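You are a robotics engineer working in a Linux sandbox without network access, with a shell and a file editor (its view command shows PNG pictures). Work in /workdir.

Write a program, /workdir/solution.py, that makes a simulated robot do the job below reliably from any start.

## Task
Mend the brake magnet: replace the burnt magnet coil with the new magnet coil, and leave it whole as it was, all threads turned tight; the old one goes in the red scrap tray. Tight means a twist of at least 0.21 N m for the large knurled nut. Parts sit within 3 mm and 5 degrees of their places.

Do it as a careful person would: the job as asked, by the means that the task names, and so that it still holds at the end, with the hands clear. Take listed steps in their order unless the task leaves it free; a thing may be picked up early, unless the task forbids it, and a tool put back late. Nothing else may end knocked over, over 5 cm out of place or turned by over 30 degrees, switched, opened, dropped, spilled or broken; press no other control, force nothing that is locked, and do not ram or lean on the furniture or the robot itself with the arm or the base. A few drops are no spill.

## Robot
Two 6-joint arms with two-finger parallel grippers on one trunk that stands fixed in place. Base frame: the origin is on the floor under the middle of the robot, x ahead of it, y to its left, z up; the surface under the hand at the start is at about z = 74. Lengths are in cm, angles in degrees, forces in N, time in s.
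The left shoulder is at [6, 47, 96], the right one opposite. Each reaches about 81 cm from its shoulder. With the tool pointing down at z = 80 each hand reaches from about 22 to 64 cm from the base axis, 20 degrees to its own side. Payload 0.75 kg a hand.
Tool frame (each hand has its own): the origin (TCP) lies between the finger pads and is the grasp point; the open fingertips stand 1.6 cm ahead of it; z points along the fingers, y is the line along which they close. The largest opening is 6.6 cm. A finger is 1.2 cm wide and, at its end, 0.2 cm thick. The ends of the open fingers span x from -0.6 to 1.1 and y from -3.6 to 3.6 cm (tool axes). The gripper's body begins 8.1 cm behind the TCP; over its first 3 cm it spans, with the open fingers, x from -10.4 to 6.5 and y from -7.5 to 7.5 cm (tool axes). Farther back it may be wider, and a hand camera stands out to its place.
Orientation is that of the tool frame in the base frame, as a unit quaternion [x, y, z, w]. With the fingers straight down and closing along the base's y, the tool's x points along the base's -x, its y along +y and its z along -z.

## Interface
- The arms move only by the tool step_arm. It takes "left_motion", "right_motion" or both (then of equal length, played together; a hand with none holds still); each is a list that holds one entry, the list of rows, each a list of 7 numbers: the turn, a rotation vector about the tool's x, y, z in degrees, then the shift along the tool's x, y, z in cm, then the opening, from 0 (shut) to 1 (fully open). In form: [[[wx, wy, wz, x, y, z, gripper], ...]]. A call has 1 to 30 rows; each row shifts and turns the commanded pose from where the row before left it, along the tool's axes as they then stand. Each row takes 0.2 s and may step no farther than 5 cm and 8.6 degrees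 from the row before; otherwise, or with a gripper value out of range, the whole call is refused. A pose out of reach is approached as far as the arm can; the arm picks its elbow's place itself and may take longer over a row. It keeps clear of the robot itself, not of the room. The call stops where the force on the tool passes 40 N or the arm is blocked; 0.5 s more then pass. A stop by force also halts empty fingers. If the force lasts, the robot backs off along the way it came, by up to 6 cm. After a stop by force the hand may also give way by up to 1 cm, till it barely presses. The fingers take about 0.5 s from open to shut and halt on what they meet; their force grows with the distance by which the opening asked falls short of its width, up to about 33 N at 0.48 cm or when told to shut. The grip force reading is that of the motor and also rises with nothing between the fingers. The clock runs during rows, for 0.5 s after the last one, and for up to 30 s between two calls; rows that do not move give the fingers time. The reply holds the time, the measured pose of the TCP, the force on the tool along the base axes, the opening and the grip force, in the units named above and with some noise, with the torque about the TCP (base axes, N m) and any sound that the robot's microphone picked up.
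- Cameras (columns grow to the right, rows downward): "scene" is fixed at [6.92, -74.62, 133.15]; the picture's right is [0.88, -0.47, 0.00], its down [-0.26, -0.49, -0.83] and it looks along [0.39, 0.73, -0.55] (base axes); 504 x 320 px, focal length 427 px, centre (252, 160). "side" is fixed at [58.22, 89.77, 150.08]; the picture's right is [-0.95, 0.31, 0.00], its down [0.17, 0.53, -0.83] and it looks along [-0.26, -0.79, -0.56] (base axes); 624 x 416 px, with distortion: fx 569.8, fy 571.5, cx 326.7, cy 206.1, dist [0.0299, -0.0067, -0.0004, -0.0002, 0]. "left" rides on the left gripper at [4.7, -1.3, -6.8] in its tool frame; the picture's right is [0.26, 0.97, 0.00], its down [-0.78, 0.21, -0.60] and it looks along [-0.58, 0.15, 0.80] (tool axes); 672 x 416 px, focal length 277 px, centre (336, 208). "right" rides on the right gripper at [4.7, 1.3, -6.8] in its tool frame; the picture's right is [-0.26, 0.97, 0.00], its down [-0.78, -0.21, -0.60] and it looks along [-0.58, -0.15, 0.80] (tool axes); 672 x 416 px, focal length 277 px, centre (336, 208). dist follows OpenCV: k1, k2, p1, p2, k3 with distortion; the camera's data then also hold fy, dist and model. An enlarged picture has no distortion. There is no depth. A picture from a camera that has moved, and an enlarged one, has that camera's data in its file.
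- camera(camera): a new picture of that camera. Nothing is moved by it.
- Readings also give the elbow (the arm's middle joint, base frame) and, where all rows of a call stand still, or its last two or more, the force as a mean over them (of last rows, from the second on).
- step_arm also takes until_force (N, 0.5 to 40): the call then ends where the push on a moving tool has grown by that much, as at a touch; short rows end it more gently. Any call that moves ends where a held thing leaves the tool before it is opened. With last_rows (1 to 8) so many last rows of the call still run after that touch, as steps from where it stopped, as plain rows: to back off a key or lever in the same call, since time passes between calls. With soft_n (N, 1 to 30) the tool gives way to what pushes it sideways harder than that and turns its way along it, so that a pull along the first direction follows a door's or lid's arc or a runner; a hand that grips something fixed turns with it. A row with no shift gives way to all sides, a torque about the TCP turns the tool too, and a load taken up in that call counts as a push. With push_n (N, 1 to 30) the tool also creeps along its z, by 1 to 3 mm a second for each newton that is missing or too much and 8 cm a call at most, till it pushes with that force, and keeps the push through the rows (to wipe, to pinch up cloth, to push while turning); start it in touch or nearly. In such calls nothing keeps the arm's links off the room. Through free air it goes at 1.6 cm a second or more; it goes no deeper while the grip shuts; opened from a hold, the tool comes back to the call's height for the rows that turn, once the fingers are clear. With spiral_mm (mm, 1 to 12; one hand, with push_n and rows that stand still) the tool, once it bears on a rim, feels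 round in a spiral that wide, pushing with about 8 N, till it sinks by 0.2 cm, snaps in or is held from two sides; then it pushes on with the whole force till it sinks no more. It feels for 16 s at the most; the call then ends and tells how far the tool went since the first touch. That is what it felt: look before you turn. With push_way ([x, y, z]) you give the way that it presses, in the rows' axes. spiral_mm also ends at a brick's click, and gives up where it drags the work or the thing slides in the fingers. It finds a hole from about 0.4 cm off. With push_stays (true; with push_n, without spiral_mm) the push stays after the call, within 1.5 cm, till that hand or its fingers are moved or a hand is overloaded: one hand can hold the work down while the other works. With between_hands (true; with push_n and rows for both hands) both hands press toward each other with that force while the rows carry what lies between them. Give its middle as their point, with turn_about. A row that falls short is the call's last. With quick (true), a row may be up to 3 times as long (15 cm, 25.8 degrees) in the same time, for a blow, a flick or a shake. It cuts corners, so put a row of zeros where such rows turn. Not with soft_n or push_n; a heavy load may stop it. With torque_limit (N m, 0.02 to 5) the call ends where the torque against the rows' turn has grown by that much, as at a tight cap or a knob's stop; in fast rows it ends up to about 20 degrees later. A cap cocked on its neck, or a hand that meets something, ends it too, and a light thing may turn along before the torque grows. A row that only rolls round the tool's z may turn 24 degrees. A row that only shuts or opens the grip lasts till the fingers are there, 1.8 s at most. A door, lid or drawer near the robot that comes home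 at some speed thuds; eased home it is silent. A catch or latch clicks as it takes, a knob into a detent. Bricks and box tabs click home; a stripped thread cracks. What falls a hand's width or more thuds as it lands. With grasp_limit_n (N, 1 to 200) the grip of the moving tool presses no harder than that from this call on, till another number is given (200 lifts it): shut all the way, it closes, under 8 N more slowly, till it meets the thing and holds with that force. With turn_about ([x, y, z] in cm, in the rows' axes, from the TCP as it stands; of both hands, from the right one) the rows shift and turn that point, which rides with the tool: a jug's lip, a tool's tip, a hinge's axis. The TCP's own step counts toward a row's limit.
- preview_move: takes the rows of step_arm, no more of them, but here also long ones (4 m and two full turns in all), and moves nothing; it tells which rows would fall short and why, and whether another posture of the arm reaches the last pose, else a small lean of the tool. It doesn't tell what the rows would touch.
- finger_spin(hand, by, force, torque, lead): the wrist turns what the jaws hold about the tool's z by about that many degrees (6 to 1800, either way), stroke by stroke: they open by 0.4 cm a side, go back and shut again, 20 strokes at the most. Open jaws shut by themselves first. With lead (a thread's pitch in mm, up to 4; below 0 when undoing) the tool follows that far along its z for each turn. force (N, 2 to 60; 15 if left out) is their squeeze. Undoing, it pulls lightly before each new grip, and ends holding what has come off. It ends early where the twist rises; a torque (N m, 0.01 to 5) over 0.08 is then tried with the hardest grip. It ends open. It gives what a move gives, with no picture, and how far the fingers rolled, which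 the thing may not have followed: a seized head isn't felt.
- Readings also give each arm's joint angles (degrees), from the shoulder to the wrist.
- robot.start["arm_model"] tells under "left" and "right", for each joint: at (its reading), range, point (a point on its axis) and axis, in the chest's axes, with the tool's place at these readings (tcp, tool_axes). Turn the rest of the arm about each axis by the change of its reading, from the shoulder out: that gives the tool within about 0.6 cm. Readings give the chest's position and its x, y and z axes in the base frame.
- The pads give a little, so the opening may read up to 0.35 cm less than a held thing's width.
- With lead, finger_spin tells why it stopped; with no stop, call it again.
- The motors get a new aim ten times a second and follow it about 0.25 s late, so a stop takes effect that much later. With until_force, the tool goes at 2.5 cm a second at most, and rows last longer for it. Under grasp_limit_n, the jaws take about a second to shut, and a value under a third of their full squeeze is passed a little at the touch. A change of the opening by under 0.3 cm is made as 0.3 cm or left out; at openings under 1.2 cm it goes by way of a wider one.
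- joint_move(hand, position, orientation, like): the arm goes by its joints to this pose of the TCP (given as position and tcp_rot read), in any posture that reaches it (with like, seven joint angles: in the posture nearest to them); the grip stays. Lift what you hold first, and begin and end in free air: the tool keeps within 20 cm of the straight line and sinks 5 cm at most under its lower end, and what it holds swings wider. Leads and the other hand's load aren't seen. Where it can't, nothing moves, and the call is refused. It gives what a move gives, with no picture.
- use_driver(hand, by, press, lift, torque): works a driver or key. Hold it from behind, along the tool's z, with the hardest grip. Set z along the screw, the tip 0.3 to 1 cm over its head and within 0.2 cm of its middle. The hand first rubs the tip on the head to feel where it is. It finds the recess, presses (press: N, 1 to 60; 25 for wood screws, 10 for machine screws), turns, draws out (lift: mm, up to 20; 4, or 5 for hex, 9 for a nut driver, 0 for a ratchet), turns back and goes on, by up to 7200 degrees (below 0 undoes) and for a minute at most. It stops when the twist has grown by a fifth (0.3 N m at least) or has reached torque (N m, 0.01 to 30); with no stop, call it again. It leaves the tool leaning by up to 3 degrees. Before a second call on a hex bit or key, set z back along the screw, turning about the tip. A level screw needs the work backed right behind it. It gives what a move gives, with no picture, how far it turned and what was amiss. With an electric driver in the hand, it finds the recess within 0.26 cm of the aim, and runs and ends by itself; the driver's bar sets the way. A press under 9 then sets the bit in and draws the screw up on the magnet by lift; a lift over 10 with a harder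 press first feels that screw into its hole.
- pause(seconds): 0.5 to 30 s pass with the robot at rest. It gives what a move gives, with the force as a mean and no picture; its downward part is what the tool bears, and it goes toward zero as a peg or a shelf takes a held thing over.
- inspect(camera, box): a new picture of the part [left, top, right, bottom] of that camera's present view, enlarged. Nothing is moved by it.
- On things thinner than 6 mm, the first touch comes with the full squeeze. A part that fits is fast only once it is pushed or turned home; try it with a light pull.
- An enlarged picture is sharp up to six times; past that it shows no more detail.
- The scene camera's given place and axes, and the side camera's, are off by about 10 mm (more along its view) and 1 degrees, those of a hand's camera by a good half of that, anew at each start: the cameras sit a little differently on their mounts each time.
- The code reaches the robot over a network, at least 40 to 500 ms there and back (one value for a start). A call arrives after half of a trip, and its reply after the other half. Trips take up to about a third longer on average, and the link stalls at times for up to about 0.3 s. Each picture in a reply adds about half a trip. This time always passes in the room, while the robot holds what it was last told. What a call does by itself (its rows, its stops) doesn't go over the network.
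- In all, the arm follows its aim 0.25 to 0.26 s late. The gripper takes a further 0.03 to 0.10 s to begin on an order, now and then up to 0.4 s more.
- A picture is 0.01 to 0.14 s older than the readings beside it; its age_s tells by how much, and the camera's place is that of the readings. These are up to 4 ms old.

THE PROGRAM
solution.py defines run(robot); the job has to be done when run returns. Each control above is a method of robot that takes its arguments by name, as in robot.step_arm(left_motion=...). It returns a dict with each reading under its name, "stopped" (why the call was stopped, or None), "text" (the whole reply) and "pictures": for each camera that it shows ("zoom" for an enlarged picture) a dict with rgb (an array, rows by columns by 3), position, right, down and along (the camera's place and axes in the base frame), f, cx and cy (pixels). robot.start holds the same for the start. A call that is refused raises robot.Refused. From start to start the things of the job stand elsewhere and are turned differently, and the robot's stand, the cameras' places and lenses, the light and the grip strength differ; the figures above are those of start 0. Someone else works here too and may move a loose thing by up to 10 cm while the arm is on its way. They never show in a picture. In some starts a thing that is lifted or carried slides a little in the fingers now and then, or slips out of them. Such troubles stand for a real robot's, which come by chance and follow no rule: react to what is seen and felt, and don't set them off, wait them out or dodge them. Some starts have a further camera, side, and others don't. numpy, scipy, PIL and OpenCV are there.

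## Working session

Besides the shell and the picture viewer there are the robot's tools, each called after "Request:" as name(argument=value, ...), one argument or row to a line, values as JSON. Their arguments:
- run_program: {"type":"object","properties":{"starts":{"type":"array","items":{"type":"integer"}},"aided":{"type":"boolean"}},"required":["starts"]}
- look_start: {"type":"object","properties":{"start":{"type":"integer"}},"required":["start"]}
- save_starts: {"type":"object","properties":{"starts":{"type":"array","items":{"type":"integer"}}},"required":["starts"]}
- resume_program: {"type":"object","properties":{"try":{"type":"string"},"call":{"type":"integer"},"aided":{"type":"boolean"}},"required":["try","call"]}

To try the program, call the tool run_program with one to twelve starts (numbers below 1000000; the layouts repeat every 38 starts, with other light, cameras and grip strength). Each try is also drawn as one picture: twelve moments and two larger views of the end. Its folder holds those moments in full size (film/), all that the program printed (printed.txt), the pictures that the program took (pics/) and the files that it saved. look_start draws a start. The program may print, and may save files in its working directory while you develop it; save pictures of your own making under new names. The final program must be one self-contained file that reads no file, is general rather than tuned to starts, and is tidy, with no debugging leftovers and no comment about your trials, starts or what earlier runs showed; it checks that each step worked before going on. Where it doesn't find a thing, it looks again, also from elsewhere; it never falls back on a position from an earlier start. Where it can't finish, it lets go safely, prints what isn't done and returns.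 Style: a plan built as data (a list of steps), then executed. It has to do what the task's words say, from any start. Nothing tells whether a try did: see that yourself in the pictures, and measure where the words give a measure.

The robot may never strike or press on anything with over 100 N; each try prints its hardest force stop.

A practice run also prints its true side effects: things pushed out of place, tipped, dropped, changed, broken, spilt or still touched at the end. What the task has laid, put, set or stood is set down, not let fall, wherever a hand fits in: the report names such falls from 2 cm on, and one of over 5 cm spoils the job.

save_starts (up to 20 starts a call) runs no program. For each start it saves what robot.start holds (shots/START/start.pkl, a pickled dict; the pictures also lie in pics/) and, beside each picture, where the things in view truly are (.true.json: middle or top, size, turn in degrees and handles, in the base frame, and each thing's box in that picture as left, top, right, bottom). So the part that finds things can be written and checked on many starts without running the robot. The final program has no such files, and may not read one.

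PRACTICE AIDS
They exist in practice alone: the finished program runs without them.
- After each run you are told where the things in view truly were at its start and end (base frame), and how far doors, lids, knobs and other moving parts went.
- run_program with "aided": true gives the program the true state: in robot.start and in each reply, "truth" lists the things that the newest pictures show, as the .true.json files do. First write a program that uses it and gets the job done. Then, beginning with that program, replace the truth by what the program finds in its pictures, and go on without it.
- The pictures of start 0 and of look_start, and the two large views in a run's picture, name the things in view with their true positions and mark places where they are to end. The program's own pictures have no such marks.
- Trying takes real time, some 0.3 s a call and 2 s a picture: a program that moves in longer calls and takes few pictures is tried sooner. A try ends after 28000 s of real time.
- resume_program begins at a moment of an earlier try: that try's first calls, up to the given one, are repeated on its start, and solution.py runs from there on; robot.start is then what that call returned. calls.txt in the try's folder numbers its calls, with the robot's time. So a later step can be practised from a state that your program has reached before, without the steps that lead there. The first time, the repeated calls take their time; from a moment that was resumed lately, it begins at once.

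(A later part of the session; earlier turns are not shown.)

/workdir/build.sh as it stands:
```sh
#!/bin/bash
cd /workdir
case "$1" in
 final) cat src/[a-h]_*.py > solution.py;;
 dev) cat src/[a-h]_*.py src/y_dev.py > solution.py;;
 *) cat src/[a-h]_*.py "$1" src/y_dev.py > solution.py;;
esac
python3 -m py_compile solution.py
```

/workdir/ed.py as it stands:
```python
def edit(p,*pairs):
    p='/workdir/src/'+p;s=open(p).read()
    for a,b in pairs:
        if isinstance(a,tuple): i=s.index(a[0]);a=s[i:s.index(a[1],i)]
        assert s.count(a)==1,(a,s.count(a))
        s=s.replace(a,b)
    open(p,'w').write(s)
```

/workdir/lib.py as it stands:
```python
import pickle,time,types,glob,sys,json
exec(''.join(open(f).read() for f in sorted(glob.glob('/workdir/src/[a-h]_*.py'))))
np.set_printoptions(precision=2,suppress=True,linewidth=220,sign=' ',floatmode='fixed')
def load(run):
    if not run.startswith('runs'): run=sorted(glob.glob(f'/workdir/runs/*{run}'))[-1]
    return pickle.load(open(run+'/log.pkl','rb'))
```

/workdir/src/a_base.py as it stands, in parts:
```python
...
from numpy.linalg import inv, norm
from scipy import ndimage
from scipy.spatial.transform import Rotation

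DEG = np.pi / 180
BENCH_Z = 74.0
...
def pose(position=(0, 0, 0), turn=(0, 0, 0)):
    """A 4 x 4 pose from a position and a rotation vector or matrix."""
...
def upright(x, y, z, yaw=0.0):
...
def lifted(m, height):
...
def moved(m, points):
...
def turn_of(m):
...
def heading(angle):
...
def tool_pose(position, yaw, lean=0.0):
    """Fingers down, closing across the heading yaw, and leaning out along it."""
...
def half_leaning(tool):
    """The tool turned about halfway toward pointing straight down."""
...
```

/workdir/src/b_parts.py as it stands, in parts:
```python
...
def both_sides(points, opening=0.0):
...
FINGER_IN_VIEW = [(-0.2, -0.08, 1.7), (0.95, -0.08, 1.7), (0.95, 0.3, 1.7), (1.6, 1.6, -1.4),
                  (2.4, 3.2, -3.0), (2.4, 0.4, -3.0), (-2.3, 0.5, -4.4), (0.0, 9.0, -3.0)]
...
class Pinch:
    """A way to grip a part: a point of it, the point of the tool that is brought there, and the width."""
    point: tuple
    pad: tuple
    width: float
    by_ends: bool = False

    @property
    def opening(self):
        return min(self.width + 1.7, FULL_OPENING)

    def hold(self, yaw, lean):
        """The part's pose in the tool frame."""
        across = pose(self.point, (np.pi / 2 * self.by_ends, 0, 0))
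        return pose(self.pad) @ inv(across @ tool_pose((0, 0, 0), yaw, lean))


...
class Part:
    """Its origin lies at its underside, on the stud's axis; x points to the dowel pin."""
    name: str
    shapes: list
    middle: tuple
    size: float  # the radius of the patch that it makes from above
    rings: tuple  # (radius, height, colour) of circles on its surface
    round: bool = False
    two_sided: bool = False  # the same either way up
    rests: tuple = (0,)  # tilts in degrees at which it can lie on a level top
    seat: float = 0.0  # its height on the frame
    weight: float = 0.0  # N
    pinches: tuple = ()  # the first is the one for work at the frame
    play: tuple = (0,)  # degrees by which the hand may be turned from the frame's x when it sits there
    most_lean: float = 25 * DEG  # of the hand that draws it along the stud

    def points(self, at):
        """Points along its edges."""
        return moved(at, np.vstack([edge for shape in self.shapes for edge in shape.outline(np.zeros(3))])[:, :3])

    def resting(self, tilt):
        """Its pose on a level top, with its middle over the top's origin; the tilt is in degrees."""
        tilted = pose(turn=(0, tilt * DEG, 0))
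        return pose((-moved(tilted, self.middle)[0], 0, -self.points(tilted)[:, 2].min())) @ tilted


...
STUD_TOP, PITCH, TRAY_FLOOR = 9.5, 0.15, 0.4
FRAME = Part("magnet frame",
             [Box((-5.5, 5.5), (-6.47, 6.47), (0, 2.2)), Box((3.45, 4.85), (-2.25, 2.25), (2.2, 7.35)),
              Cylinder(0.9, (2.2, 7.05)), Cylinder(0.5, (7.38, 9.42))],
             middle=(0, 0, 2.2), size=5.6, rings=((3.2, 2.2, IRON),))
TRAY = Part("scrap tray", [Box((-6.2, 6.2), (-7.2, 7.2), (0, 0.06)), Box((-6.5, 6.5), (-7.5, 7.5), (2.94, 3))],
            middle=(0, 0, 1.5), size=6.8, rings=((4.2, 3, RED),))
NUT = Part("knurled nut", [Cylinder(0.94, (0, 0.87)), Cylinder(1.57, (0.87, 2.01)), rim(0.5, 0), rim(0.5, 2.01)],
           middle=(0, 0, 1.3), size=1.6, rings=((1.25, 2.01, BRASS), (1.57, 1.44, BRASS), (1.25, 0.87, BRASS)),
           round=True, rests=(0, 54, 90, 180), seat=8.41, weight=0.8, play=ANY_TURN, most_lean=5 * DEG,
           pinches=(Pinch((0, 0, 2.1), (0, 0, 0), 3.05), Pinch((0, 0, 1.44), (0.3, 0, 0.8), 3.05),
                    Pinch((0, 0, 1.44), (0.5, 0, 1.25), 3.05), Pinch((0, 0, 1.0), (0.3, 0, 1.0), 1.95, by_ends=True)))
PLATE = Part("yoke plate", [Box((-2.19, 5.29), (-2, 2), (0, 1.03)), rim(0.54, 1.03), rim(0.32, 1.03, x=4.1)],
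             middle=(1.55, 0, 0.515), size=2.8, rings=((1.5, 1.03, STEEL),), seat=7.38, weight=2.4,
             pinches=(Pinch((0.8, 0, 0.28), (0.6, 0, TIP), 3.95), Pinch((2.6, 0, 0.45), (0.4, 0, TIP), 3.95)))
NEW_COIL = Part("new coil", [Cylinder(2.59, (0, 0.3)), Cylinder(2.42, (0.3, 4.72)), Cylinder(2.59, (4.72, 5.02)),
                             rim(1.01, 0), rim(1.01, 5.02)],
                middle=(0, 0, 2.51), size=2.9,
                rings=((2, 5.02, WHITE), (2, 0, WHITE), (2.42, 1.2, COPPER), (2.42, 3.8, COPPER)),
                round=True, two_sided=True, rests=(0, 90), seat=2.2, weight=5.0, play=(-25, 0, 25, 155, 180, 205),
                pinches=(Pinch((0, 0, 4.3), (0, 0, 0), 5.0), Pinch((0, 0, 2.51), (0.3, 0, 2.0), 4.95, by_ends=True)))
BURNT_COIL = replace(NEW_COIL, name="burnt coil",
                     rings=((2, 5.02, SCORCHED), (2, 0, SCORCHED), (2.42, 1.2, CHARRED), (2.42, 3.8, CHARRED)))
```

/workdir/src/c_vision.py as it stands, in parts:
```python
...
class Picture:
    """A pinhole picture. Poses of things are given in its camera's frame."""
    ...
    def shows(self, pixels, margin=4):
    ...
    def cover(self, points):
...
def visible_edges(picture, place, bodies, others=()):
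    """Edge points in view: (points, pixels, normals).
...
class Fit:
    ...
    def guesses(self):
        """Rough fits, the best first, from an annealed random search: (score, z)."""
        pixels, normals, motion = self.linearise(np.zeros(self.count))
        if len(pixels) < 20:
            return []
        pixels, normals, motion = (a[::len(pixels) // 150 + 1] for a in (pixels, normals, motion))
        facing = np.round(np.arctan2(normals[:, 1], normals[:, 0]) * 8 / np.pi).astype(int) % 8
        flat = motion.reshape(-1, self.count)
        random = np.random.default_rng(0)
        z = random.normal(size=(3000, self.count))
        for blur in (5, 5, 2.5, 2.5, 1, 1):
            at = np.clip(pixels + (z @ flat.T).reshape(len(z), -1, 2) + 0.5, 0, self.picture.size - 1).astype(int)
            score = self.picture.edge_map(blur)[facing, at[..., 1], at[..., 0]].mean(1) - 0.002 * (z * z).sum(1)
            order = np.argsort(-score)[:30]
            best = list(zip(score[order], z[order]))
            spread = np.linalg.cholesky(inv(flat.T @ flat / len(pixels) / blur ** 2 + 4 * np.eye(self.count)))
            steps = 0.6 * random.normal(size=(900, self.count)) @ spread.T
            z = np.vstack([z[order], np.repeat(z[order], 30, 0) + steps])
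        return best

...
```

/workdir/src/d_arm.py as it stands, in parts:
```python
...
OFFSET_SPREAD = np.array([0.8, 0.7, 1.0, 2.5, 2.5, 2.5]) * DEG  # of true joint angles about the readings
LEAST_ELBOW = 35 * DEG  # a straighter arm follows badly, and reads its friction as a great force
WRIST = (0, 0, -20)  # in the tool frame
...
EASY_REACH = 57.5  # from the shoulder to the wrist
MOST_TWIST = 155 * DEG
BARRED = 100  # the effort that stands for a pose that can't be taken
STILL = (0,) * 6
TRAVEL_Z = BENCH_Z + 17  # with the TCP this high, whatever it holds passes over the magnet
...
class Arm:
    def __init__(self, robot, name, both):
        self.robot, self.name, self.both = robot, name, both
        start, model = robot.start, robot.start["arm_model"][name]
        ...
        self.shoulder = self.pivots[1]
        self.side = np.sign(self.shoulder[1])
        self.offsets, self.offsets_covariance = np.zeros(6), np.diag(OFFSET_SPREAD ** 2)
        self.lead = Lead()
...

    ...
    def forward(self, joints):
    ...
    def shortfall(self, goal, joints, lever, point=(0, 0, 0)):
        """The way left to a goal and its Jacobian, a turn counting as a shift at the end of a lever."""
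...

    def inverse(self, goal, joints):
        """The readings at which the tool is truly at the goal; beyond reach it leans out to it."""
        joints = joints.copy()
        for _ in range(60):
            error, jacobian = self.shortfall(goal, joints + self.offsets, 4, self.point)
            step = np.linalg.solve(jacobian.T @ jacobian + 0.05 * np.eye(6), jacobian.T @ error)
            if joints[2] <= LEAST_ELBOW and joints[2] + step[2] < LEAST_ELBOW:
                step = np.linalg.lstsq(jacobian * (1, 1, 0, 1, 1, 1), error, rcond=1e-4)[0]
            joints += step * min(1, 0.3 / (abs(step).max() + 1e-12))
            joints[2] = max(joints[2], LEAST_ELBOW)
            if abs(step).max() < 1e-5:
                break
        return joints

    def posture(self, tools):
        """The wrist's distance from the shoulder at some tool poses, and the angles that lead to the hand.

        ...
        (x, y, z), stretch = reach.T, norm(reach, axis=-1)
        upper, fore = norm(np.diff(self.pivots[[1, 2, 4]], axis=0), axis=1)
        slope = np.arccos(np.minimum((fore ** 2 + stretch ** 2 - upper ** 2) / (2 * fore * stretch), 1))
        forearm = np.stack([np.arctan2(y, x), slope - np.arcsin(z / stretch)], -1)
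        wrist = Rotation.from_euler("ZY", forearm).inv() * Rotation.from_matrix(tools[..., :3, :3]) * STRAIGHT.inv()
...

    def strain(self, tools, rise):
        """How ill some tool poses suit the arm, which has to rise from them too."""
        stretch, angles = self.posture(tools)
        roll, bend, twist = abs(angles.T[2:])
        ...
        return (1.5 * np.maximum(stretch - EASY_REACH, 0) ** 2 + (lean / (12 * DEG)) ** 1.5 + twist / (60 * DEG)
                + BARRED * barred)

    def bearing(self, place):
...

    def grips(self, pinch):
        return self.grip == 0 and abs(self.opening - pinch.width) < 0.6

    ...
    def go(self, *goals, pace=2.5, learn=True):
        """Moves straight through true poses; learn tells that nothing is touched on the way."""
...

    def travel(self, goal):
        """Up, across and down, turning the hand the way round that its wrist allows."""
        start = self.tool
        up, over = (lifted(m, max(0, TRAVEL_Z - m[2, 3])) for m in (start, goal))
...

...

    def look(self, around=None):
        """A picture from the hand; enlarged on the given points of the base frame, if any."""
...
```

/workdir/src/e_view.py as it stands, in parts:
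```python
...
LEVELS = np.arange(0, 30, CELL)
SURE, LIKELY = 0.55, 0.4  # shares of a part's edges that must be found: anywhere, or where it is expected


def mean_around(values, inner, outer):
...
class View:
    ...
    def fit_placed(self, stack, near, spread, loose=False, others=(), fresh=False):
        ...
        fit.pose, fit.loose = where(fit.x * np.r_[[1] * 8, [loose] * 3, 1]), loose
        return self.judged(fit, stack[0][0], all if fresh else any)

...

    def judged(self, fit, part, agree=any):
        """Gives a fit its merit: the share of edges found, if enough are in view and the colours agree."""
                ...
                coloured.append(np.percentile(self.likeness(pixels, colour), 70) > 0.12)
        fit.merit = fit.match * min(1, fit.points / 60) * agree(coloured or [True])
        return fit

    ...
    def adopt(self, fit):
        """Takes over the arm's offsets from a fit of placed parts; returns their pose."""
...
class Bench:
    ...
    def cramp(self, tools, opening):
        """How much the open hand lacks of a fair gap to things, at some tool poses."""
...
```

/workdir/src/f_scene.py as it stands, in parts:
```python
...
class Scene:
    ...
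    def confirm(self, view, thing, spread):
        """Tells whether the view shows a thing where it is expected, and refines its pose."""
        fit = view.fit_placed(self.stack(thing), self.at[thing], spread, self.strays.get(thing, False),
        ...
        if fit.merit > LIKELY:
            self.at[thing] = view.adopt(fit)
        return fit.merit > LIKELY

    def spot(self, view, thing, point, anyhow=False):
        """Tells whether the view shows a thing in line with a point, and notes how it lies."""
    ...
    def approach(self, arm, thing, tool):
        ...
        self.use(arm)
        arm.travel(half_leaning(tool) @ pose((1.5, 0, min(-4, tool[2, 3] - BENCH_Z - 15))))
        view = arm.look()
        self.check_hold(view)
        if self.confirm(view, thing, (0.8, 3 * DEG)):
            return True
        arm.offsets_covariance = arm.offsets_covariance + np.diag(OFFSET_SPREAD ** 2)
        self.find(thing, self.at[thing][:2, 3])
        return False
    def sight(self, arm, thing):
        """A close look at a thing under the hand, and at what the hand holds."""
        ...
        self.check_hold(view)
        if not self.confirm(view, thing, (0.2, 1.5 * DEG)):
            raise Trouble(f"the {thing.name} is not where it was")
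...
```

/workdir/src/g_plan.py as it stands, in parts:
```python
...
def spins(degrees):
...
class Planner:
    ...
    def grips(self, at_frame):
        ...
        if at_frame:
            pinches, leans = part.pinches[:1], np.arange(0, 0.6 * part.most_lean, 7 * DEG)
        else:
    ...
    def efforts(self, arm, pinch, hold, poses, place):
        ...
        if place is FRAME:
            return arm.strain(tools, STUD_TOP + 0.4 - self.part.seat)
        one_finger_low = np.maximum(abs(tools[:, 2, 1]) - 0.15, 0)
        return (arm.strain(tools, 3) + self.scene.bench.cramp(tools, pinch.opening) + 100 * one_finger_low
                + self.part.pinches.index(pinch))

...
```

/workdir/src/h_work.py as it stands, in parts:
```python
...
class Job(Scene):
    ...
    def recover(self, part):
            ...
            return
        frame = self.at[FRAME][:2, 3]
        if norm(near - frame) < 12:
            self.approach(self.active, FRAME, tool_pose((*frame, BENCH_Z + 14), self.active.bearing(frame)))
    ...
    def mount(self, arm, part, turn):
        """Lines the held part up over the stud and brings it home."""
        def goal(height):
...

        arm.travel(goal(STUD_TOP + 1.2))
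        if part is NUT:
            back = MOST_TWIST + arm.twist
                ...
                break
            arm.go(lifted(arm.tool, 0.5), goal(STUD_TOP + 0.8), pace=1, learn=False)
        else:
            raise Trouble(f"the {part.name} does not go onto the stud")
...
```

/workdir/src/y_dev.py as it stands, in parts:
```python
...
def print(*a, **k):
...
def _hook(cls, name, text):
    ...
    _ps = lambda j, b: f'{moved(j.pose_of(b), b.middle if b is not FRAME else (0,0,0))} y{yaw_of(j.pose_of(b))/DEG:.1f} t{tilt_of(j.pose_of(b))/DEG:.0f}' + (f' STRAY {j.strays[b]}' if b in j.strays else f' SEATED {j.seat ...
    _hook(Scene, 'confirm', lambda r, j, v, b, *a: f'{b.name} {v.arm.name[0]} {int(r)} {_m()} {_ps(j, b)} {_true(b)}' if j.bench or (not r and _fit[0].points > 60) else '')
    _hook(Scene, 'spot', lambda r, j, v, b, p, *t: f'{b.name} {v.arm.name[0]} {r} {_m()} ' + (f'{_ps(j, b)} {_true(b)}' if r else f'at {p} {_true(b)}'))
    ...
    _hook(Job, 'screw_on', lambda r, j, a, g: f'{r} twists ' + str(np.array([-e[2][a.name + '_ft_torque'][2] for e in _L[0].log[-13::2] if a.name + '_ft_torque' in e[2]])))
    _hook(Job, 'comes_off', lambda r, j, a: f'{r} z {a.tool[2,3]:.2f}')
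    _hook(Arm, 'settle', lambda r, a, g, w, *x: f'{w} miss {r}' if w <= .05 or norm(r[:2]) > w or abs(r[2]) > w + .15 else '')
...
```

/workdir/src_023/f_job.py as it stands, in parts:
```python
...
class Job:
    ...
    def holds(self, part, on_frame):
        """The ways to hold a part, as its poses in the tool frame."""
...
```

```bash
cd /workdir && for s in 35 18 28 9; do echo == $s; awk '/^ *$/{exit} /^twists/' runs/025_start$s/printed.txt | cut -c8-105; done
```

```text
== 35
lean -15 ewt [ 22.6   49.61  43.92] q [ 36.42  79.38  79.4 ] rose 2.68 None 4.96
lean -15 ewt [ 23.95  51.63  45.84] q [ 40.32  72.37  82.78] rose 2.95 None 4.96
lean -15 ewt [ 25.32  53.72  47.91] q [ 44.68  64.13  86.74] rose 2.56 None 4.96
lean -15 ewt [ 26.4   55.27  49.41] q [ 48.46  57.32  89.87] rose 2.48 None 4.96
lean -15 ewt [ 27.46  56.82  50.91] q [ 52.64  49.22  93.92] rose 2.17 None 4.96
lean -15 ewt [ 28.22  57.91  52.01] q [ 56.12  42.13  97.51] rose 2.81 None 4.96
lean 0 ewt [ 22.54  49.63  49.25] q [ 36.25  79.19  65.62] rose 2.91 None 4.96
lean 0 ewt [ 23.83  51.69  51.4 ] q [ 39.98  71.82  69.02] rose 3.10 None 4.96
lean 0 ewt [ 25.18  53.67  53.39] q [ 44.2   64.1   72.46] rose 2.76 None 4.96
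lean 0 ewt [ 26.12  55.04  54.86] q [ 47.42  57.96  75.15] rose 2.78 None 4.96
lean 0 ewt [ 27.35  56.81  56.54] q [ 52.2   48.7   79.84] rose 2.62 None 4.96
lean 0 ewt [ 28.29  58.08  57.81] q [ 56.45  40.44  83.84] rose 0.40 stopped in row 4 (right hand)
lean 15 ewt [ 21.58  49.    55.16] q [ 33.67  80.31  49.64] rose 5.38 None 4.96
lean 15 ewt [ 23.76  51.52  57.16] q [ 39.76  72.53  52.78] rose 5.19 None 4.96
lean 15 ewt [ 25.41  53.85  59.34] q [ 44.98  63.6   56.87] rose 1.71 stopped in row 4 (right hand
lean 15 ewt [ 26.18  55.11  60.78] q [ 47.64  57.71  59.59] rose 3.13 None 4.96
lean 15 ewt [ 27.44  56.83  62.3 ] q [ 52.57  49.    63.93] rose 0.08 stopped in row 4 (right hand
lean 32 ewt [ 23.11  49.45  61.07] q [ 37.87  80.77  29.14] rose 3.31 None 4.96
lean 32 ewt [ 24.7   51.68  63.09] q [ 42.64  73.28  32.56] rose 3.34 None 4.96
lean 32 ewt [ 25.87  53.67  65.05] q [ 46.56  65.57  36.4 ] rose 0.28 stopped in row 5 (right hand
== 18
lean -15 ewt [ 22.49  49.74  46.42] q [ 36.1   78.63  74.31] rose 3.23 None 5.04
lean -15 ewt [ 23.94  51.83  48.29] q [ 40.26  71.33  78.04] rose 3.00 None 5.04
lean -15 ewt [ 25.32  53.88  50.37] q [ 44.65  63.18  81.7 ] rose 2.94 None 5.04
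lean -15 ewt [ 26.25  55.24  51.77] q [ 47.86  56.99  84.57] rose 2.77 None 5.04
lean -15 ewt [ 27.51  56.99  53.31] q [ 52.83  47.8   89.33] rose 2.58 None 5.04
lean -15 ewt [ 28.37  58.15  54.54] q [ 56.8   40.06  92.88] rose 2.24 None 5.04
lean 0 ewt [ 22.46  49.87  51.97] q [ 36.    77.94  60.75] rose 3.10 None 5.03
lean 0 ewt [ 23.83  51.85  53.86] q [ 39.94  70.95  64.07] rose 3.02 None 5.03
lean 0 ewt [ 25.11  53.69  55.7 ] q [ 43.93  63.75  67.22] rose 3.08 None 5.03
lean 0 ewt [ 26.21  55.3   57.38] q [ 47.72  56.37  70.64] rose 2.55 None 5.03
lean 0 ewt [ 27.34  56.87  58.89] q [ 52.13  48.06  74.66] rose 2.57 None 5.03
lean 0 ewt [ 28.3   58.16  60.19] q [ 56.48  39.18  79.16] rose 0.38 None 5.03
lean 15 ewt [ 22.55  49.65  57.39] q [ 36.26  79.12  43.99] rose 2.86 None 5.03
lean 15 ewt [ 24.01  51.83  59.39] q [ 40.48  71.49  47.88] rose 2.87 None 5.03
lean 15 ewt [ 25.32  53.78  61.4 ] q [ 44.62  63.78  51.28] rose 2.60 None 5.03
lean 15 ewt [ 26.39  55.39  62.91] q [ 48.41  56.42  55.15] rose 0.81 None 5.03
lean 32 ewt [ 23.4   49.8   63.07] q [ 38.68  79.68  24.19] rose 2.80 None 5.02
lean 32 ewt [ 24.6   51.71  64.9 ] q [ 42.31  73.05  27.49] rose 2.87 None 5.02
lean 32 ewt [ 25.89  53.83  67.01] q [ 46.59  64.76  31.52] rose 0.29 None 5.02
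== 28
lean -15 ewt [ 22.7   49.96  45.16] q [ 36.67  77.95  78.2 ] rose 3.29 None 4.97
lean -15 ewt [ 24.15  51.96  46.92] q [ 40.89  71.07  81.49] rose 3.21 None 4.97
lean -15 ewt [ 25.49  54.    48.89] q [ 45.19  62.89  85.58] rose 2.90 None 4.97
lean -15 ewt [ 26.51  55.49  50.29] q [ 48.83  56.09  88.96] rose 2.57 None 4.97
lean -15 ewt [ 27.6   57.05  51.85] q [ 53.22  47.74  92.92] rose 2.97 None 4.97
lean -15 ewt [ 28.45  58.21  52.98] q [ 57.21  39.9   96.87] rose 2.96 None 4.97
lean 0 ewt [ 22.57  49.9   50.38] q [ 36.32  78.04  64.42] rose 3.20 None 4.97
lean 0 ewt [ 23.91  51.81  52.33] q [ 40.18  71.37  67.13] rose 3.05 None 4.97
lean 0 ewt [ 25.36  53.97  54.4 ] q [ 44.77  62.7   71.48] rose 2.99 None 4.97
lean 0 ewt [ 26.44  55.54  55.97] q [ 48.58  55.44  74.91] rose 2.76 None 4.97
lean 0 ewt [ 27.53  57.07  57.45] q [ 52.94  47.1   79.02] rose 2.55 None 4.97
lean 0 ewt [ 28.33  58.12  58.55] q [ 56.58  40.09  82.25] rose 0.60 None 4.97
lean 15 ewt [ 22.01  49.58  56.35] q [ 34.78  78.39  48.8 ] rose 4.93 None 4.97
lean 15 ewt [ 24.15  52.    58.2 ] q [ 40.92  70.88  51.73] rose 4.89 None 4.97
lean 15 ewt [ 25.54  54.06  60.18] q [ 45.38  62.66  55.7 ] rose 1.04 stopped in row 4 (right hand
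lean 15 ewt [ 26.35  55.41  61.75] q [ 48.23  56.1   58.79] rose 0.56 stopped in row 4 (right hand
lean 32 ewt [ 23.36  49.91  62.17] q [ 38.57  79.18  28.05] rose 3.47 None 4.9
lean 32 ewt [ 24.79  51.94  63.9 ] q [ 42.9   72.23  31.61] rose 3.39 None 4.9
lean 32 ewt [ 26.05  54.01  65.88] q [ 47.14  64.07  35.8 ] rose 0.30 None 4.9
== 9
lean -15 ewt [ 22.66  49.66  44.73] q [ 36.56  79.25  77.34] rose 3.07 None 4.9
lean -15 ewt [ 23.95  51.66  46.5 ] q [ 40.32  72.25  81.18] rose 3.05 None 4.9
lean -15 ewt [ 25.29  53.68  48.46] q [ 44.53  64.31  85.07] rose 2.74 None 4.9
lean -15 ewt [ 26.4   55.29  50.11] q [ 48.44  57.18  88.18] rose 3.28 None 4.9
lean -15 ewt [ 27.38  56.71  51.48] q [ 52.32  49.83  91.81] rose 3.01 None 4.9
lean -15 ewt [ 28.29  57.99  52.8 ] q [ 56.44  41.72  95.66] rose 2.42 None 4.9
lean 0 ewt [ 22.35  49.51  49.99] q [ 35.72  79.43  63.64] rose 3.15 None 4.9
lean 0 ewt [ 23.97  51.87  52.19] q [ 40.38  71.2   67.63] rose 2.90 None 4.9
lean 0 ewt [ 25.12  53.6   54.  ] q [ 44.    64.37  70.62] rose 3.21 None 4.9
lean 0 ewt [ 26.27  55.28  55.67] q [ 47.98  56.82  74.22] rose 2.55 None 4.9
lean 0 ewt [ 27.31  56.72  57.1 ] q [ 51.99  49.34  77.71] rose 2.34 None 4.9
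lean 0 ewt [ 28.41  58.22  58.62] q [ 57.02  39.35  82.61] rose 0.41 None 4.9
lean 15 ewt [ 21.78  49.2   55.87] q [ 34.18  79.76  48.25] rose 5.13 None 4.9
lean 15 ewt [ 23.91  51.6   57.71] q [ 40.2   72.47  51.06] rose 4.82 None 4.9
lean 15 ewt [ 25.25  53.65  59.78] q [ 44.42  64.42  54.83] rose 1.44 stopped in row 5 (left hand)
lean 15 ewt [ 26.12  55.    61.24] q [ 47.43  58.29  57.67] rose 0.65 stopped in row 4 (left hand)
lean 32 ewt [ 23.35  49.74  61.74] q [ 38.53  79.88  28.16] rose 3.07 None 4.9
lean 32 ewt [ 24.58  51.54  63.46] q [ 42.24  73.76  30.84] rose 3.09 None 4.9
lean 32 ewt [ 25.88  53.7   65.55] q [ 46.57  65.42  35.07] rose 0.28 None 4.9
```

```bash
cd /workdir
cat > t42.py <<'E'
from lib import *
log=load('024_start11')
class R: start=log[0][2]
for name in ('left','right'):
  arm=Arm(R,name,[]);print(name,arm.mount[:3,3])
  for part,yaw,stack,thing in ((NUT,0,[NEW_COIL,PLATE],FRAME),(NEW_COIL,0,[],FRAME),(PLATE,0,[NEW_COIL],FRAME),(PLATE,np.pi,[NEW_COIL],FRAME),(BURNT_COIL,0,[],TRAY)):
    if name=='right' and part is not PLATE: continue
    pin=part.pinches[0];hold=pin.hold(yaw,7*DEG*(part is not NUT))
    pic=Picture(R.start['pictures'][name])
    for finger in both_sides(FINGER_IN_VIEW,pin.width): pic.cover(moved(inv(arm.mount),finger))
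    hid=[(part.shapes,inv(arm.mount)@hold)]
    tool=upright(0,0,74+(STUD_TOP if thing is FRAME else .4))@inv(hold)
    bodies=[(thing.shapes,np.eye(4))]+[(p.shapes,pose((0,0,p.seat))) for p in stack]
    def count(t):
        _,px,n=visible_edges(pic,inv(t@arm.mount)@upright(0,0,74),bodies,hid)
        return f'{len(n):4d}/{np.linalg.eigvalsh(n.T@n)[0] if len(n) else 0:3.0f}'
    print(part.name,round(yaw),thing.name,'close',count(lifted(tool,.8)))
    for dx in (-3,1.5,6):
        print('   dx',dx,*[count(half_leaning(tool)@pose((dx,dy,min(-4,tool[2,3]-74-15)))) for dy in (-8,-5,-2.5,0,2.5,5,8)])
E
python3 t42.py
```

```text
left [ 4.09 -1.11 -6.47]
knurled nut 0 magnet frame close  272/133
   dx -3  560/222  469/142  349/ 81  229/ 60  232/ 64  294/ 71  337/100
   dx 1.5  486/197  445/171  414/175  344/146  309/133  333/146  383/152
   dx 6  286/107  323/130  331/140  331/139  284/ 98  205/ 33  254/ 71
new coil 0 magnet frame close   79/ 10
   dx -3  379/155  270/116  175/ 58  150/ 47  157/ 64  155/ 52  223/ 87
   dx 1.5  374/137  226/ 80  152/ 67  125/ 55   78/ 25  206/ 63  244/ 96
   dx 6  129/ 23   96/ 24   92/ 33  104/ 42   98/ 26  127/ 24  159/ 22
yoke plate 0 magnet frame close  108/ 20
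   dx -3  372/180  256/111  162/ 44   88/ 33  104/ 48  143/ 44  210/ 61
   dx 1.5  323/145  167/ 74  102/ 25   55/ 11  124/ 33  222/108  266/ 97
   dx 6  193/ 59  122/ 40   81/ 32   65/ 28  129/ 40  171/ 46  182/ 45
yoke plate 3 magnet frame close   75/  5
   dx -3  343/126  143/ 55   83/ 12   39/ 13   82/ 27  125/ 46  156/ 54
   dx 1.5  339/ 94  172/ 63   92/ 23   31/  0  118/ 38  178/ 75  269/128
   dx 6  202/ 51  160/ 52  102/ 50   79/ 25  165/ 59  181/ 38  266/ 67
burnt coil 0 scrap tray close   65/ 22
   dx -3  122/ 36   94/ 14  113/  8  149/ 10  132/ 30   98/ 44  116/ 34
   dx 1.5  188/ 56  163/ 63  172/ 75  179/ 53  125/ 27   52/  4   40/  3
   dx 6  245/ 19  184/ 19  208/ 57  238/ 76  209/ 47  223/ 18  244/ 13
right [ 5.55  1.62 -6.92]
yoke plate 0 magnet frame close  248/ 96
   dx -3  321/123  298/110  240/ 94  210/ 73  285/ 87  432/177  507/240
   dx 1.5  510/225  433/185  330/161  298/126  322/135  414/169  492/188
   dx 6  380/132  336/114  279/ 92  196/ 53  209/ 69  223/ 52  305/ 91
yoke plate 3 magnet frame close  213/ 84
   dx -3  286/142  248/109  167/ 63  161/ 79  212/ 92  278/105  446/150
   dx 1.5  481/228  446/212  244/120  104/ 35  133/ 38  186/ 85  369/127
   dx 6  404/146  310/137  175/ 72   79/ 36   94/ 30  129/ 55  220/ 70
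```

```bash
cd /workdir && cat > t43.py <<'E'
from lib import *
import os
if not os.path.exists('mounts.pkl'):
    M=[]
    for s in range(38):
        class R: start=pickle.load(open(f'shots/{s}/start.pkl','rb'))
        for name in ('left','right'): M.append((s,name,Arm(R,name,[]).mount))
    pickle.dump(M,open('mounts.pkl','wb'))
M=pickle.load(open('mounts.pkl','rb'))
st=pickle.load(open(f'shots/0/start.pkl','rb'))
print('mount spread',np.percentile([m[:3,3]*(1,1 if n=='right' else -1,1) for s,n,m in M],[0,10,50,90,100],axis=0))
for part,yaw,stack in ((NUT,0,[NEW_COIL,PLATE]),(NEW_COIL,0,[]),(PLATE,0,[NEW_COIL]),(PLATE,np.pi,[NEW_COIL])):
    pin=part.pinches[0];res={}
    for s,name,mount in M[::3]:
        pic=Picture(st['pictures'][name])
        for finger in both_sides(FINGER_IN_VIEW,pin.width): pic.cover(moved(inv(mount),finger))
        for lean in (0,14):
          hold=pin.hold(yaw,lean*DEG*(part is not NUT));hid=[(part.shapes,inv(mount)@hold)]
          for turn in ((0,180) if part.round else (0,)):
            tool=upright(0,0,74+STUD_TOP,turn*DEG)@inv(hold)
            bodies=[(FRAME.shapes,np.eye(4))]+[(p.shapes,pose((0,0,p.seat))) for p in stack]
            for off in ((0,0,-.8),)+tuple((dx,dy,dz) for dx in (-1.5,0,1.5) for dy in (-7.5,-5,5,7.5) for dz in (-2,)):
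                _,px,n=visible_edges(pic,inv(lifted(tool@pose((off[0],off[1]*(1 if name=='left' else -1),0)),-off[2])@mount)@upright(0,0,74),bodies,hid)
                res.setdefault(off,[]).append((len(n),np.linalg.eigvalsh(n.T@n)[0] if len(n) else 0))
    print(part.name,round(yaw))
    for off,v in res.items(): print('  ',off,np.percentile(v,[0,10,50],axis=0).T.round().astype(int).tolist())
E
time python3 t43.py
```

```text
mount spread [[ 3.91  0.33 -7.97]
 [ 4.21  0.76 -7.60]
 [ 4.94  1.19 -6.96]
 [ 5.56  1.71 -6.09]
 [ 5.97  2.11 -5.27]]
knurled nut 0
   (0, 0, -0.8) [[168, 210, 322], [26, 46, 147]]
   (-1.5, -7.5, -2) [[464, 499, 560], [165, 213, 243]]
   (-1.5, -5, -2) [[380, 438, 501], [90, 118, 176]]
   (-1.5, 5, -2) [[262, 291, 348], [54, 74, 100]]
   (-1.5, 7.5, -2) [[296, 320, 384], [75, 83, 125]]
   (0, -7.5, -2) [[457, 493, 558], [187, 221, 257]]
   (0, -5, -2) [[375, 434, 507], [89, 154, 214]]
   (0, 5, -2) [[251, 295, 376], [41, 46, 119]]
   (0, 7.5, -2) [[283, 331, 401], [66, 72, 109]]
   (1.5, -7.5, -2) [[433, 474, 538], [163, 189, 229]]
   (1.5, -5, -2) [[435, 454, 508], [168, 187, 227]]
   (1.5, 5, -2) [[251, 310, 392], [53, 100, 160]]
   (1.5, 7.5, -2) [[240, 333, 416], [51, 105, 167]]
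new coil 0
   (0, 0, -0.8) [[82, 111, 144], [13, 27, 41]]
   (-1.5, -7.5, -2) [[262, 302, 404], [119, 140, 164]]
   (-1.5, -5, -2) [[229, 254, 323], [89, 103, 127]]
   (-1.5, 5, -2) [[76, 148, 214], [25, 65, 98]]
   (-1.5, 7.5, -2) [[69, 131, 270], [18, 56, 114]]
   (0, -7.5, -2) [[309, 346, 400], [133, 149, 170]]
   (0, -5, -2) [[248, 284, 328], [100, 105, 131]]
   (0, 5, -2) [[170, 211, 250], [69, 80, 93]]
   (0, 7.5, -2) [[152, 218, 285], [65, 96, 114]]
   (1.5, -7.5, -2) [[317, 353, 430], [112, 136, 167]]
   (1.5, -5, -2) [[225, 276, 338], [76, 94, 129]]
   (1.5, 5, -2) [[178, 228, 271], [69, 81, 102]]
   (1.5, 7.5, -2) [[183, 243, 297], [64, 98, 123]]
yoke plate 0
   (0, 0, -0.8) [[82, 138, 200], [22, 51, 67]]
   (-1.5, -7.5, -2) [[341, 401, 450], [154, 185, 206]]
   (-1.5, -5, -2) [[269, 308, 346], [112, 121, 140]]
   (-1.5, 5, -2) [[105, 180, 277], [35, 84, 113]]
   (-1.5, 7.5, -2) [[190, 237, 310], [77, 95, 125]]
   (0, -7.5, -2) [[350, 379, 422], [151, 171, 194]]
   (0, -5, -2) [[254, 292, 352], [107, 126, 155]]
   (0, 5, -2) [[172, 207, 288], [72, 94, 115]]
   (0, 7.5, -2) [[249, 298, 358], [93, 126, 148]]
   (1.5, -7.5, -2) [[308, 337, 398], [130, 149, 174]]
   (1.5, -5, -2) [[206, 255, 314], [96, 113, 142]]
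   (1.5, 5, -2) [[170, 212, 282], [65, 93, 121]]
   (1.5, 7.5, -2) [[252, 279, 352], [92, 103, 153]]
yoke plate 3
   (0, 0, -0.8) [[33, 75, 118], [1, 10, 38]]
   (-1.5, -7.5, -2) [[278, 321, 407], [103, 123, 147]]
   (-1.5, -5, -2) [[179, 242, 284], [79, 106, 124]]
   (-1.5, 5, -2) [[134, 149, 200], [57, 64, 84]]
   (-1.5, 7.5, -2) [[160, 213, 256], [69, 99, 115]]
   (0, -7.5, -2) [[351, 375, 448], [110, 117, 144]]
   (0, -5, -2) [[221, 242, 310], [89, 98, 116]]
   (0, 5, -2) [[153, 191, 260], [63, 84, 116]]
   (0, 7.5, -2) [[211, 246, 316], [95, 106, 137]]
   (1.5, -7.5, -2) [[307, 334, 390], [69, 78, 109]]
   (1.5, -5, -2) [[189, 221, 260], [56, 64, 87]]
   (1.5, 5, -2) [[145, 165, 264], [51, 69, 105]]
   (1.5, 7.5, -2) [[209, 249, 330], [82, 108, 141]]
real	1m59.015s
user	3m3.179s
sys	0m2.476s
```

```bash
cd /workdir && cp -r src src_024 && cat > /tmp/e.py <<'E'
import sys; sys.path.insert(0,'/workdir')
from ed import edit
edit('d_arm.py',
("MOST_TWIST = 155 * DEG\n", "EASY_BURDEN = 1150  # N cm; with a twentieth more the shoulder can't rise\nMOST_TWIST = 155 * DEG\n"),
("""        self.side = np.sign(self.shoulder[1])
""","""        self.upper, self.fore = norm(np.diff(self.pivots[[1, 2, 4]], axis=0), axis=1)
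        self.side = np.sign(self.shoulder[1])
"""),
("""        upper, fore = norm(np.diff(self.pivots[[1, 2, 4]], axis=0), axis=1)
        slope = np.arccos(np.minimum((fore ** 2 + stretch ** 2 - upper ** 2) / (2 * fore * stretch), 1))
""","""        slope = np.arccos(np.minimum((self.fore ** 2 + stretch ** 2 - self.upper ** 2) / (2 * self.fore * stretch), 1))
"""),
('''    def strain(self, tools, rise):
        """How ill some tool poses suit the arm, which has to rise from them too."""
''','''    def burden(self, tools, weight):
        """The moment that the shoulder bears at some tool poses, from the arm and a weight in the hand."""
        hand, wrist = (norm(tools[..., :2, :] @ (*point, 1) - self.shoulder[:2], axis=-1)
                       for point in ((0, 0, 0), WRIST))
        elbow = wrist - self.fore * np.cos(self.posture(tools)[1][..., 1])
        return 8.7 * (elbow + wrist) + (3.1 + weight) * hand

    def strain(self, tools, rise, weight):
        """How ill some tool poses suit the arm, which has to lift a weight from them too."""
'''),
("""                + BARRED * barred)""","""                + (np.maximum(self.burden(tools, weight) - EASY_BURDEN, 0) / 12) ** 2 + BARRED * barred)"""))
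edit('g_plan.py',
("arm.strain(tools, STUD_TOP + 0.4 - self.part.seat)","arm.strain(tools, STUD_TOP + 0.4 - self.part.seat, self.part.weight)"),
("""        return (arm.strain(tools, 3) + self.scene.bench.cramp(tools, pinch.opening) + 100 * one_finger_low
                + self.part.pinches.index(pinch))""","""        return (arm.strain(tools, 3, self.part.weight) + self.scene.bench.cramp(tools, pinch.opening)
                + 100 * one_finger_low + self.part.pinches.index(pinch))"""))
E
python3 /tmp/e.py && cat > t44.py <<'E'
from lib import *
class R: start=pickle.load(open('shots/0/start.pkl','rb'))
arms=[Arm(R,n,[]) for n in ('left','right')]
def best(frame,lean,play=NEW_COIL.play):
    out=[]
    for a in arms:
        tools=lifted(frame,2.2)@spins(play)@inv(NEW_COIL.pinches[0].hold(0,lean*DEG))
        s=a.strain(tools,7.7,5);i=s.argmin();out.append((s[i],a.burden(tools,5)[i]))
    return min(out)
for s in range(38):
    t={x['name']:x for x in json.load(open(f'shots/{s}/pics/000_scene.true.json'))['things']}['brake magnet frame']
    f=upright(*t['centre'][:2],74,(t['yaw']+90)*DEG)
    r=[best(f,l) for l in (7,14,21,28,35)]
    if r[1][1]>1130: print(s,*[f'{a:5.1f}/{b:.0f}' for a,b in r])
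for off in (0,30,60,75,90):
    f=upright(6+60*np.cos(.8),-47+60*np.sin(.8),74,.8+off*DEG)
    print('t60 off',off,*[f'{a:5.1f}/{b:.0f}' for a,b in [best(f,l) for l in (7,14,21,28,35)]],'| play35',*[f'{a:5.1f}/{b:.0f}' for a,b in [best(f,l,(-35,0,35,145,215)) for l in (14,21,28,35)]])
E
python3 t44.py
```

```text
4   1.6/1156   2.2/1136   3.4/1117   4.8/1102   6.4/1090
7   2.1/1162   2.0/1137   3.1/1113   4.6/1093   6.2/1077
8   8.1/1183   1.3/1151   2.4/1121   3.7/1094   6.1/1093
9   3.5/1171   1.3/1139   2.4/1109   3.7/1082   6.4/1117
11  41.6/1224  25.5/1208  17.1/1194  12.6/1183  10.8/1175
17  28.0/1212   8.0/1181   2.6/1151   3.9/1125   6.2/1134
21  13.4/1193   2.3/1161   2.6/1132   3.9/1105   6.3/1122
24   7.0/1179   1.9/1152   3.1/1128   4.5/1107   6.2/1089
28  17.5/1198   8.3/1180   4.7/1163   4.8/1150   6.4/1140
35  60.8/1238  40.0/1223  28.6/1210  22.2/1200  19.0/1192
37  48.2/1228  33.7/1216  25.9/1207  21.9/1199  20.2/1194
t60 off 0  51.6/1234  19.2/1201   5.2/1170   3.6/1143   5.9/1137 | play35  19.2/1201   5.2/1170   3.6/1143   6.2/1152
t60 off 30  51.9/1234  19.5/1201   5.5/1171   3.7/1144   6.1/1144 | play35  19.5/1201   5.5/1171   3.7/1144   6.1/1144
t60 off 60  62.1/1240  30.3/1214  14.4/1190   7.2/1170   6.2/1152 | play35  24.8/1208   9.5/1181   4.6/1157   5.9/1137
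t60 off 75  73.1/1246  43.6/1227  27.7/1209  18.6/1195  13.9/1183 | play35  33.9/1218  17.9/1196   9.8/1177   7.2/1162
t60 off 90  88.3/1254  66.0/1242  51.5/1232  43.6/1225  39.9/1219 | play35  49.9/1231  34.1/1216  25.1/1204  20.2/1195
```

```bash
cd /workdir && cat > /tmp/e.py <<'E'
import sys; sys.path.insert(0,'/workdir')
from ed import edit
edit('a_base.py',("from scipy import ndimage\n","from scipy import ndimage\nfrom scipy.optimize import lsq_linear\n"))
edit('b_parts.py',
("most_lean: float = 25 * DEG","most_lean: float = 24 * DEG"),
("""play=(-25, 0, 25, 155, 180, 205),
""","""play=(-25, 0, 25, 155, 180, 205),
                most_lean=35 * DEG,
"""))
edit('g_plan.py',("0.6 * part.most_lean","0.85 * part.most_lean"))
edit('d_arm.py',
("EASY_BURDEN = 1150  # N cm; with a twentieth more the shoulder can't rise\n","EASY_BURDEN, MOST_BURDEN = 1150, 1180  # N cm that the shoulder lifts with ease, and at all\n"),
(("    def inverse(self, goal, joints):","    def posture(self, tools):"),
'''    def inverse(self, goal, joints):
        """The readings at which the tool is truly at the goal; where a joint gives out, it leans to get there."""
        least = np.full(6, -np.inf)
        least[1:3] = (joints[1], LEAST_ELBOW - 10 * DEG) if self.stalled else (-np.inf, LEAST_ELBOW)
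        for _ in range(60):
            error, jacobian = self.shortfall(goal, joints + self.offsets, 4, self.point)
            step = lsq_linear(np.r_[jacobian, 0.2 * np.eye(6)], np.r_[error, STILL], (least - joints, np.inf), "bvls").x
            joints = joints + step * min(1, 0.3 / (abs(step).max() + 1e-12))
            if abs(step).max() < 1e-5:
                break
        return joints

'''),
('''    def grips(self, pinch):''','''    @property
    def stalled(self):
        """Whether it holds a load so far out that the shoulder can't rise."""
        return bool(self.held) and self.burden(self.tool, self.held.weight) > MOST_BURDEN

    def grips(self, pinch):'''),
('''    def travel(self, goal):
        """Up, across and down, turning the hand the way round that its wrist allows."""
''','''    def draw_in(self):
        """Frees a stalled shoulder: the elbow raises the load and the wrist swings it inward."""
        self.go(lifted(self.tool, max(0, TRAVEL_Z - 1 - self.tool[2, 3])), pace=1.5, learn=False)
        inward = (EASY_BURDEN - self.burden(self.tool, self.held.weight)) / 7 * heading(self.bearing(self.tool[:, 3]))
        self.go(pose((*inward, 1)) @ self.tool, pace=1.5, learn=False)

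    def beside(self, tool):
        """The tool moved aside, on the nearer hand, to see past what it holds."""
        return min((lifted(tool @ pose((0, aside, 0)), 2) for aside in (-6, 6)),
                   key=lambda m: norm(m[:3, 3] - self.shoulder))

    def travel(self, goal):
        """Up, across and down, turning the hand the way round that its wrist allows."""
        if self.stalled:
            self.draw_in()
'''))
edit('e_view.py',
("return self.judged(fit, stack[0][0], all if fresh else any)","return self.judged(fit, stack[0][0], strict=fresh)"),
("def judged(self, fit, part, agree=any):","def judged(self, fit, part, strict=False):"),
("        fit.merit = fit.match * min(1, fit.points / 60) * agree(coloured or [True])\n",
"""        enough, agree = (45 * part.size, all) if strict else (ENOUGH_POINTS, any)
        fit.merit = fit.match * min(1, fit.points / enough) * agree(coloured or [True])
"""),
("""anywhere, or where it is expected
""","""anywhere, or where it is expected
ENOUGH_POINTS = 60  # along its edges, to tell whether a part is where it is expected
"""))
edit('f_scene.py',
('''        """Tells whether the view shows a thing where it is expected, and refines its pose."""''',
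'''        """Refines a thing's pose; tells whether it is where it is expected, or None where too little of it shows."""'''),
("""            self.at[thing] = view.adopt(fit)
        return fit.merit > LIKELY
""","""            self.at[thing] = view.adopt(fit)
            return True
        return None if fit.points < ENOUGH_POINTS else False
"""),
("""        arm.travel(half_leaning(tool) @ pose((1.5, 0, min(-4, tool[2, 3] - BENCH_Z - 15))))
""","""        backed_off = half_leaning(tool) @ pose((1.5, 0, min(-4, tool[2, 3] - BENCH_Z - 15)))
        arm.travel(arm.beside(tool) if arm.held and thing is FRAME else backed_off)
"""),
("(0.8, 3 * DEG)):\n            return True\n        arm.offsets_covariance = arm.offsets_covariance + np.diag(OFFSET_SPREAD ** 2)\n","(1.0, 3 * DEG)):\n            return True\n        arm.doubt_offsets()\n"),
("        if not self.confirm(view, thing, (0.2, 1.5 * DEG)):","        if self.confirm(view, thing, (0.2, 1.5 * DEG)) is False:"))
edit('d_arm.py',
('''    def look(self, around=None):''','''    def doubt_offsets(self):
        self.offsets_covariance = self.offsets_covariance + np.diag(OFFSET_SPREAD ** 2) / 2

    def look(self, around=None):'''))
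edit('h_work.py',
("""        frame = self.at[FRAME][:2, 3]
        if norm(near""","""        self.active.doubt_offsets()
        frame = self.at[FRAME][:2, 3]
        if norm(near"""),
("        arm.travel(goal(STUD_TOP + 1.2))\n","        arm.go(goal(STUD_TOP + 1.5))\n"),
("""            arm.go(lifted(arm.tool, 0.5), goal(STUD_TOP + 0.8), pace=1, learn=False)
""","""            arm.go(lifted(arm.tool, 0.5), goal(STUD_TOP + 1.5), pace=1, learn=False)
            arm.go(arm.beside(goal(STUD_TOP)))
            self.sight(arm, FRAME)
            arm.go(goal(STUD_TOP + 1.5))
"""))
E
python3 /tmp/e.py && grep -n "class Fit" -A9 src/c_vision.py | tail -3; grep -n "int(r)" src/y_dev.py | cut -c1-80
```

```text
105-        self.x, self.covariance = np.zeros(self.count), covariance
106-        self.match, self.points = 0.0, 0  # the share of the edges that were found, and how many were sought
107-
66:    _hook(Scene, 'confirm', lambda r, j, v, b, *a: f'{b.name} {v.arm.name[0]}
```

```bash
cd /workdir && cat > /tmp/e.py <<'E'
import sys; sys.path.insert(0,'/workdir')
from ed import edit
edit('c_vision.py',("""        if len(pixels) < 20:
            return []
""","""        self.points = len(pixels)
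        if len(pixels) < 20:
            return []
"""))
edit('y_dev.py',("{int(r)}","{r}"),
("    _hook(Job, 'comes_off'","    _hook(Arm, 'draw_in', lambda r, a: f'{a.tool[:3,3]} q {a.joints/DEG} burden {a.burden(a.tool, 5):.0f}')\n    _hook(Job, 'comes_off'"))
E
python3 /tmp/e.py && awk 'length>120{print FILENAME": "FNR}' src/[a-h]_*.py; ./build.sh dev && python3 - <<'E'
from lib import *
class R: start=pickle.load(open('shots/0/start.pkl','rb'))
a=Arm(R,'right',[])
t=time.time()
for g in (tool_pose((40,-10,80),.7,0),tool_pose((46,4,90),.7,0),tool_pose((46,10,90),0,0)):
    q=a.inverse(g,a.joints);print(q/DEG,a.forward(q)[:3,3],a.burden(a.forward(q),5),time.time()-t)
a.held=NEW_COIL;a.hold=NEW_COIL.pinches[0].hold(0,14*DEG)
g=tool_pose((47,-4,80.5),-.23,14*DEG);a.held=None;a.joints=a.inverse(g,a.joints);a.held=NEW_COIL;print(a.joints/DEG,a.stalled,a.burden(a.tool,5))
q=a.joints
for h in (2,5,8.5,9.5):
    q=a.inverse(lifted(g,h),q);m=a.forward(q);print(h,q/DEG,moved(m,a.point)-moved(lifted(g,h),a.point),turn_of(m@inv(g))/DEG)
a.joints=q
inward=(EASY_BURDEN-a.burden(a.tool,5))/7*heading(a.bearing(a.tool[:,3]));print(inward)
q=a.inverse(pose((*inward,1))@a.tool,q);m=a.forward(q);print(q/DEG,moved(m,a.point)-moved(a.tool,a.point),a.burden(m,5))
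E
```

```text
[ 47.40  40.90  78.62   0.00  60.52   7.25] [ 40.00 -10.00  80.00] 1054.004359258366 0.004673004150390625
[ 51.88  54.49  35.00   0.01  71.95  11.72] [ 45.65   3.56  89.89] 1266.21321652391 0.011518716812133789
[ 54.92  56.45  35.00   0.05  57.24  54.85] [ 45.45   9.22  89.77] 1309.067560019631 0.022736072540283203
[ 50.52  55.95  49.44 -13.40  68.87  67.87] True 1223.1785318396671
2 [ 50.55  55.95  45.45 -13.07  73.87  66.88] [ 0.01  0.01 -0.00] [-0.88  0.67 -0.20]
5 [ 50.55  55.95  39.61 -12.73  80.61  65.50] [ 0.02  0.02 -0.00] [-1.67  1.32 -0.39]
8.5 [ 50.53  55.95  32.89 -12.53  87.48  63.99] [ 0.02  0.02  0.00] [-1.87  1.55 -0.44]
9.5 [ 50.53  55.95  30.98 -12.50  89.26  63.57] [ 0.02  0.02  0.00] [-1.80  1.51 -0.43]
[-8.27 -8.67]
[ 51.05  55.95  33.54 -12.78 115.24  63.48] [-8.04 -8.38  1.00] 1156.520095087578
```

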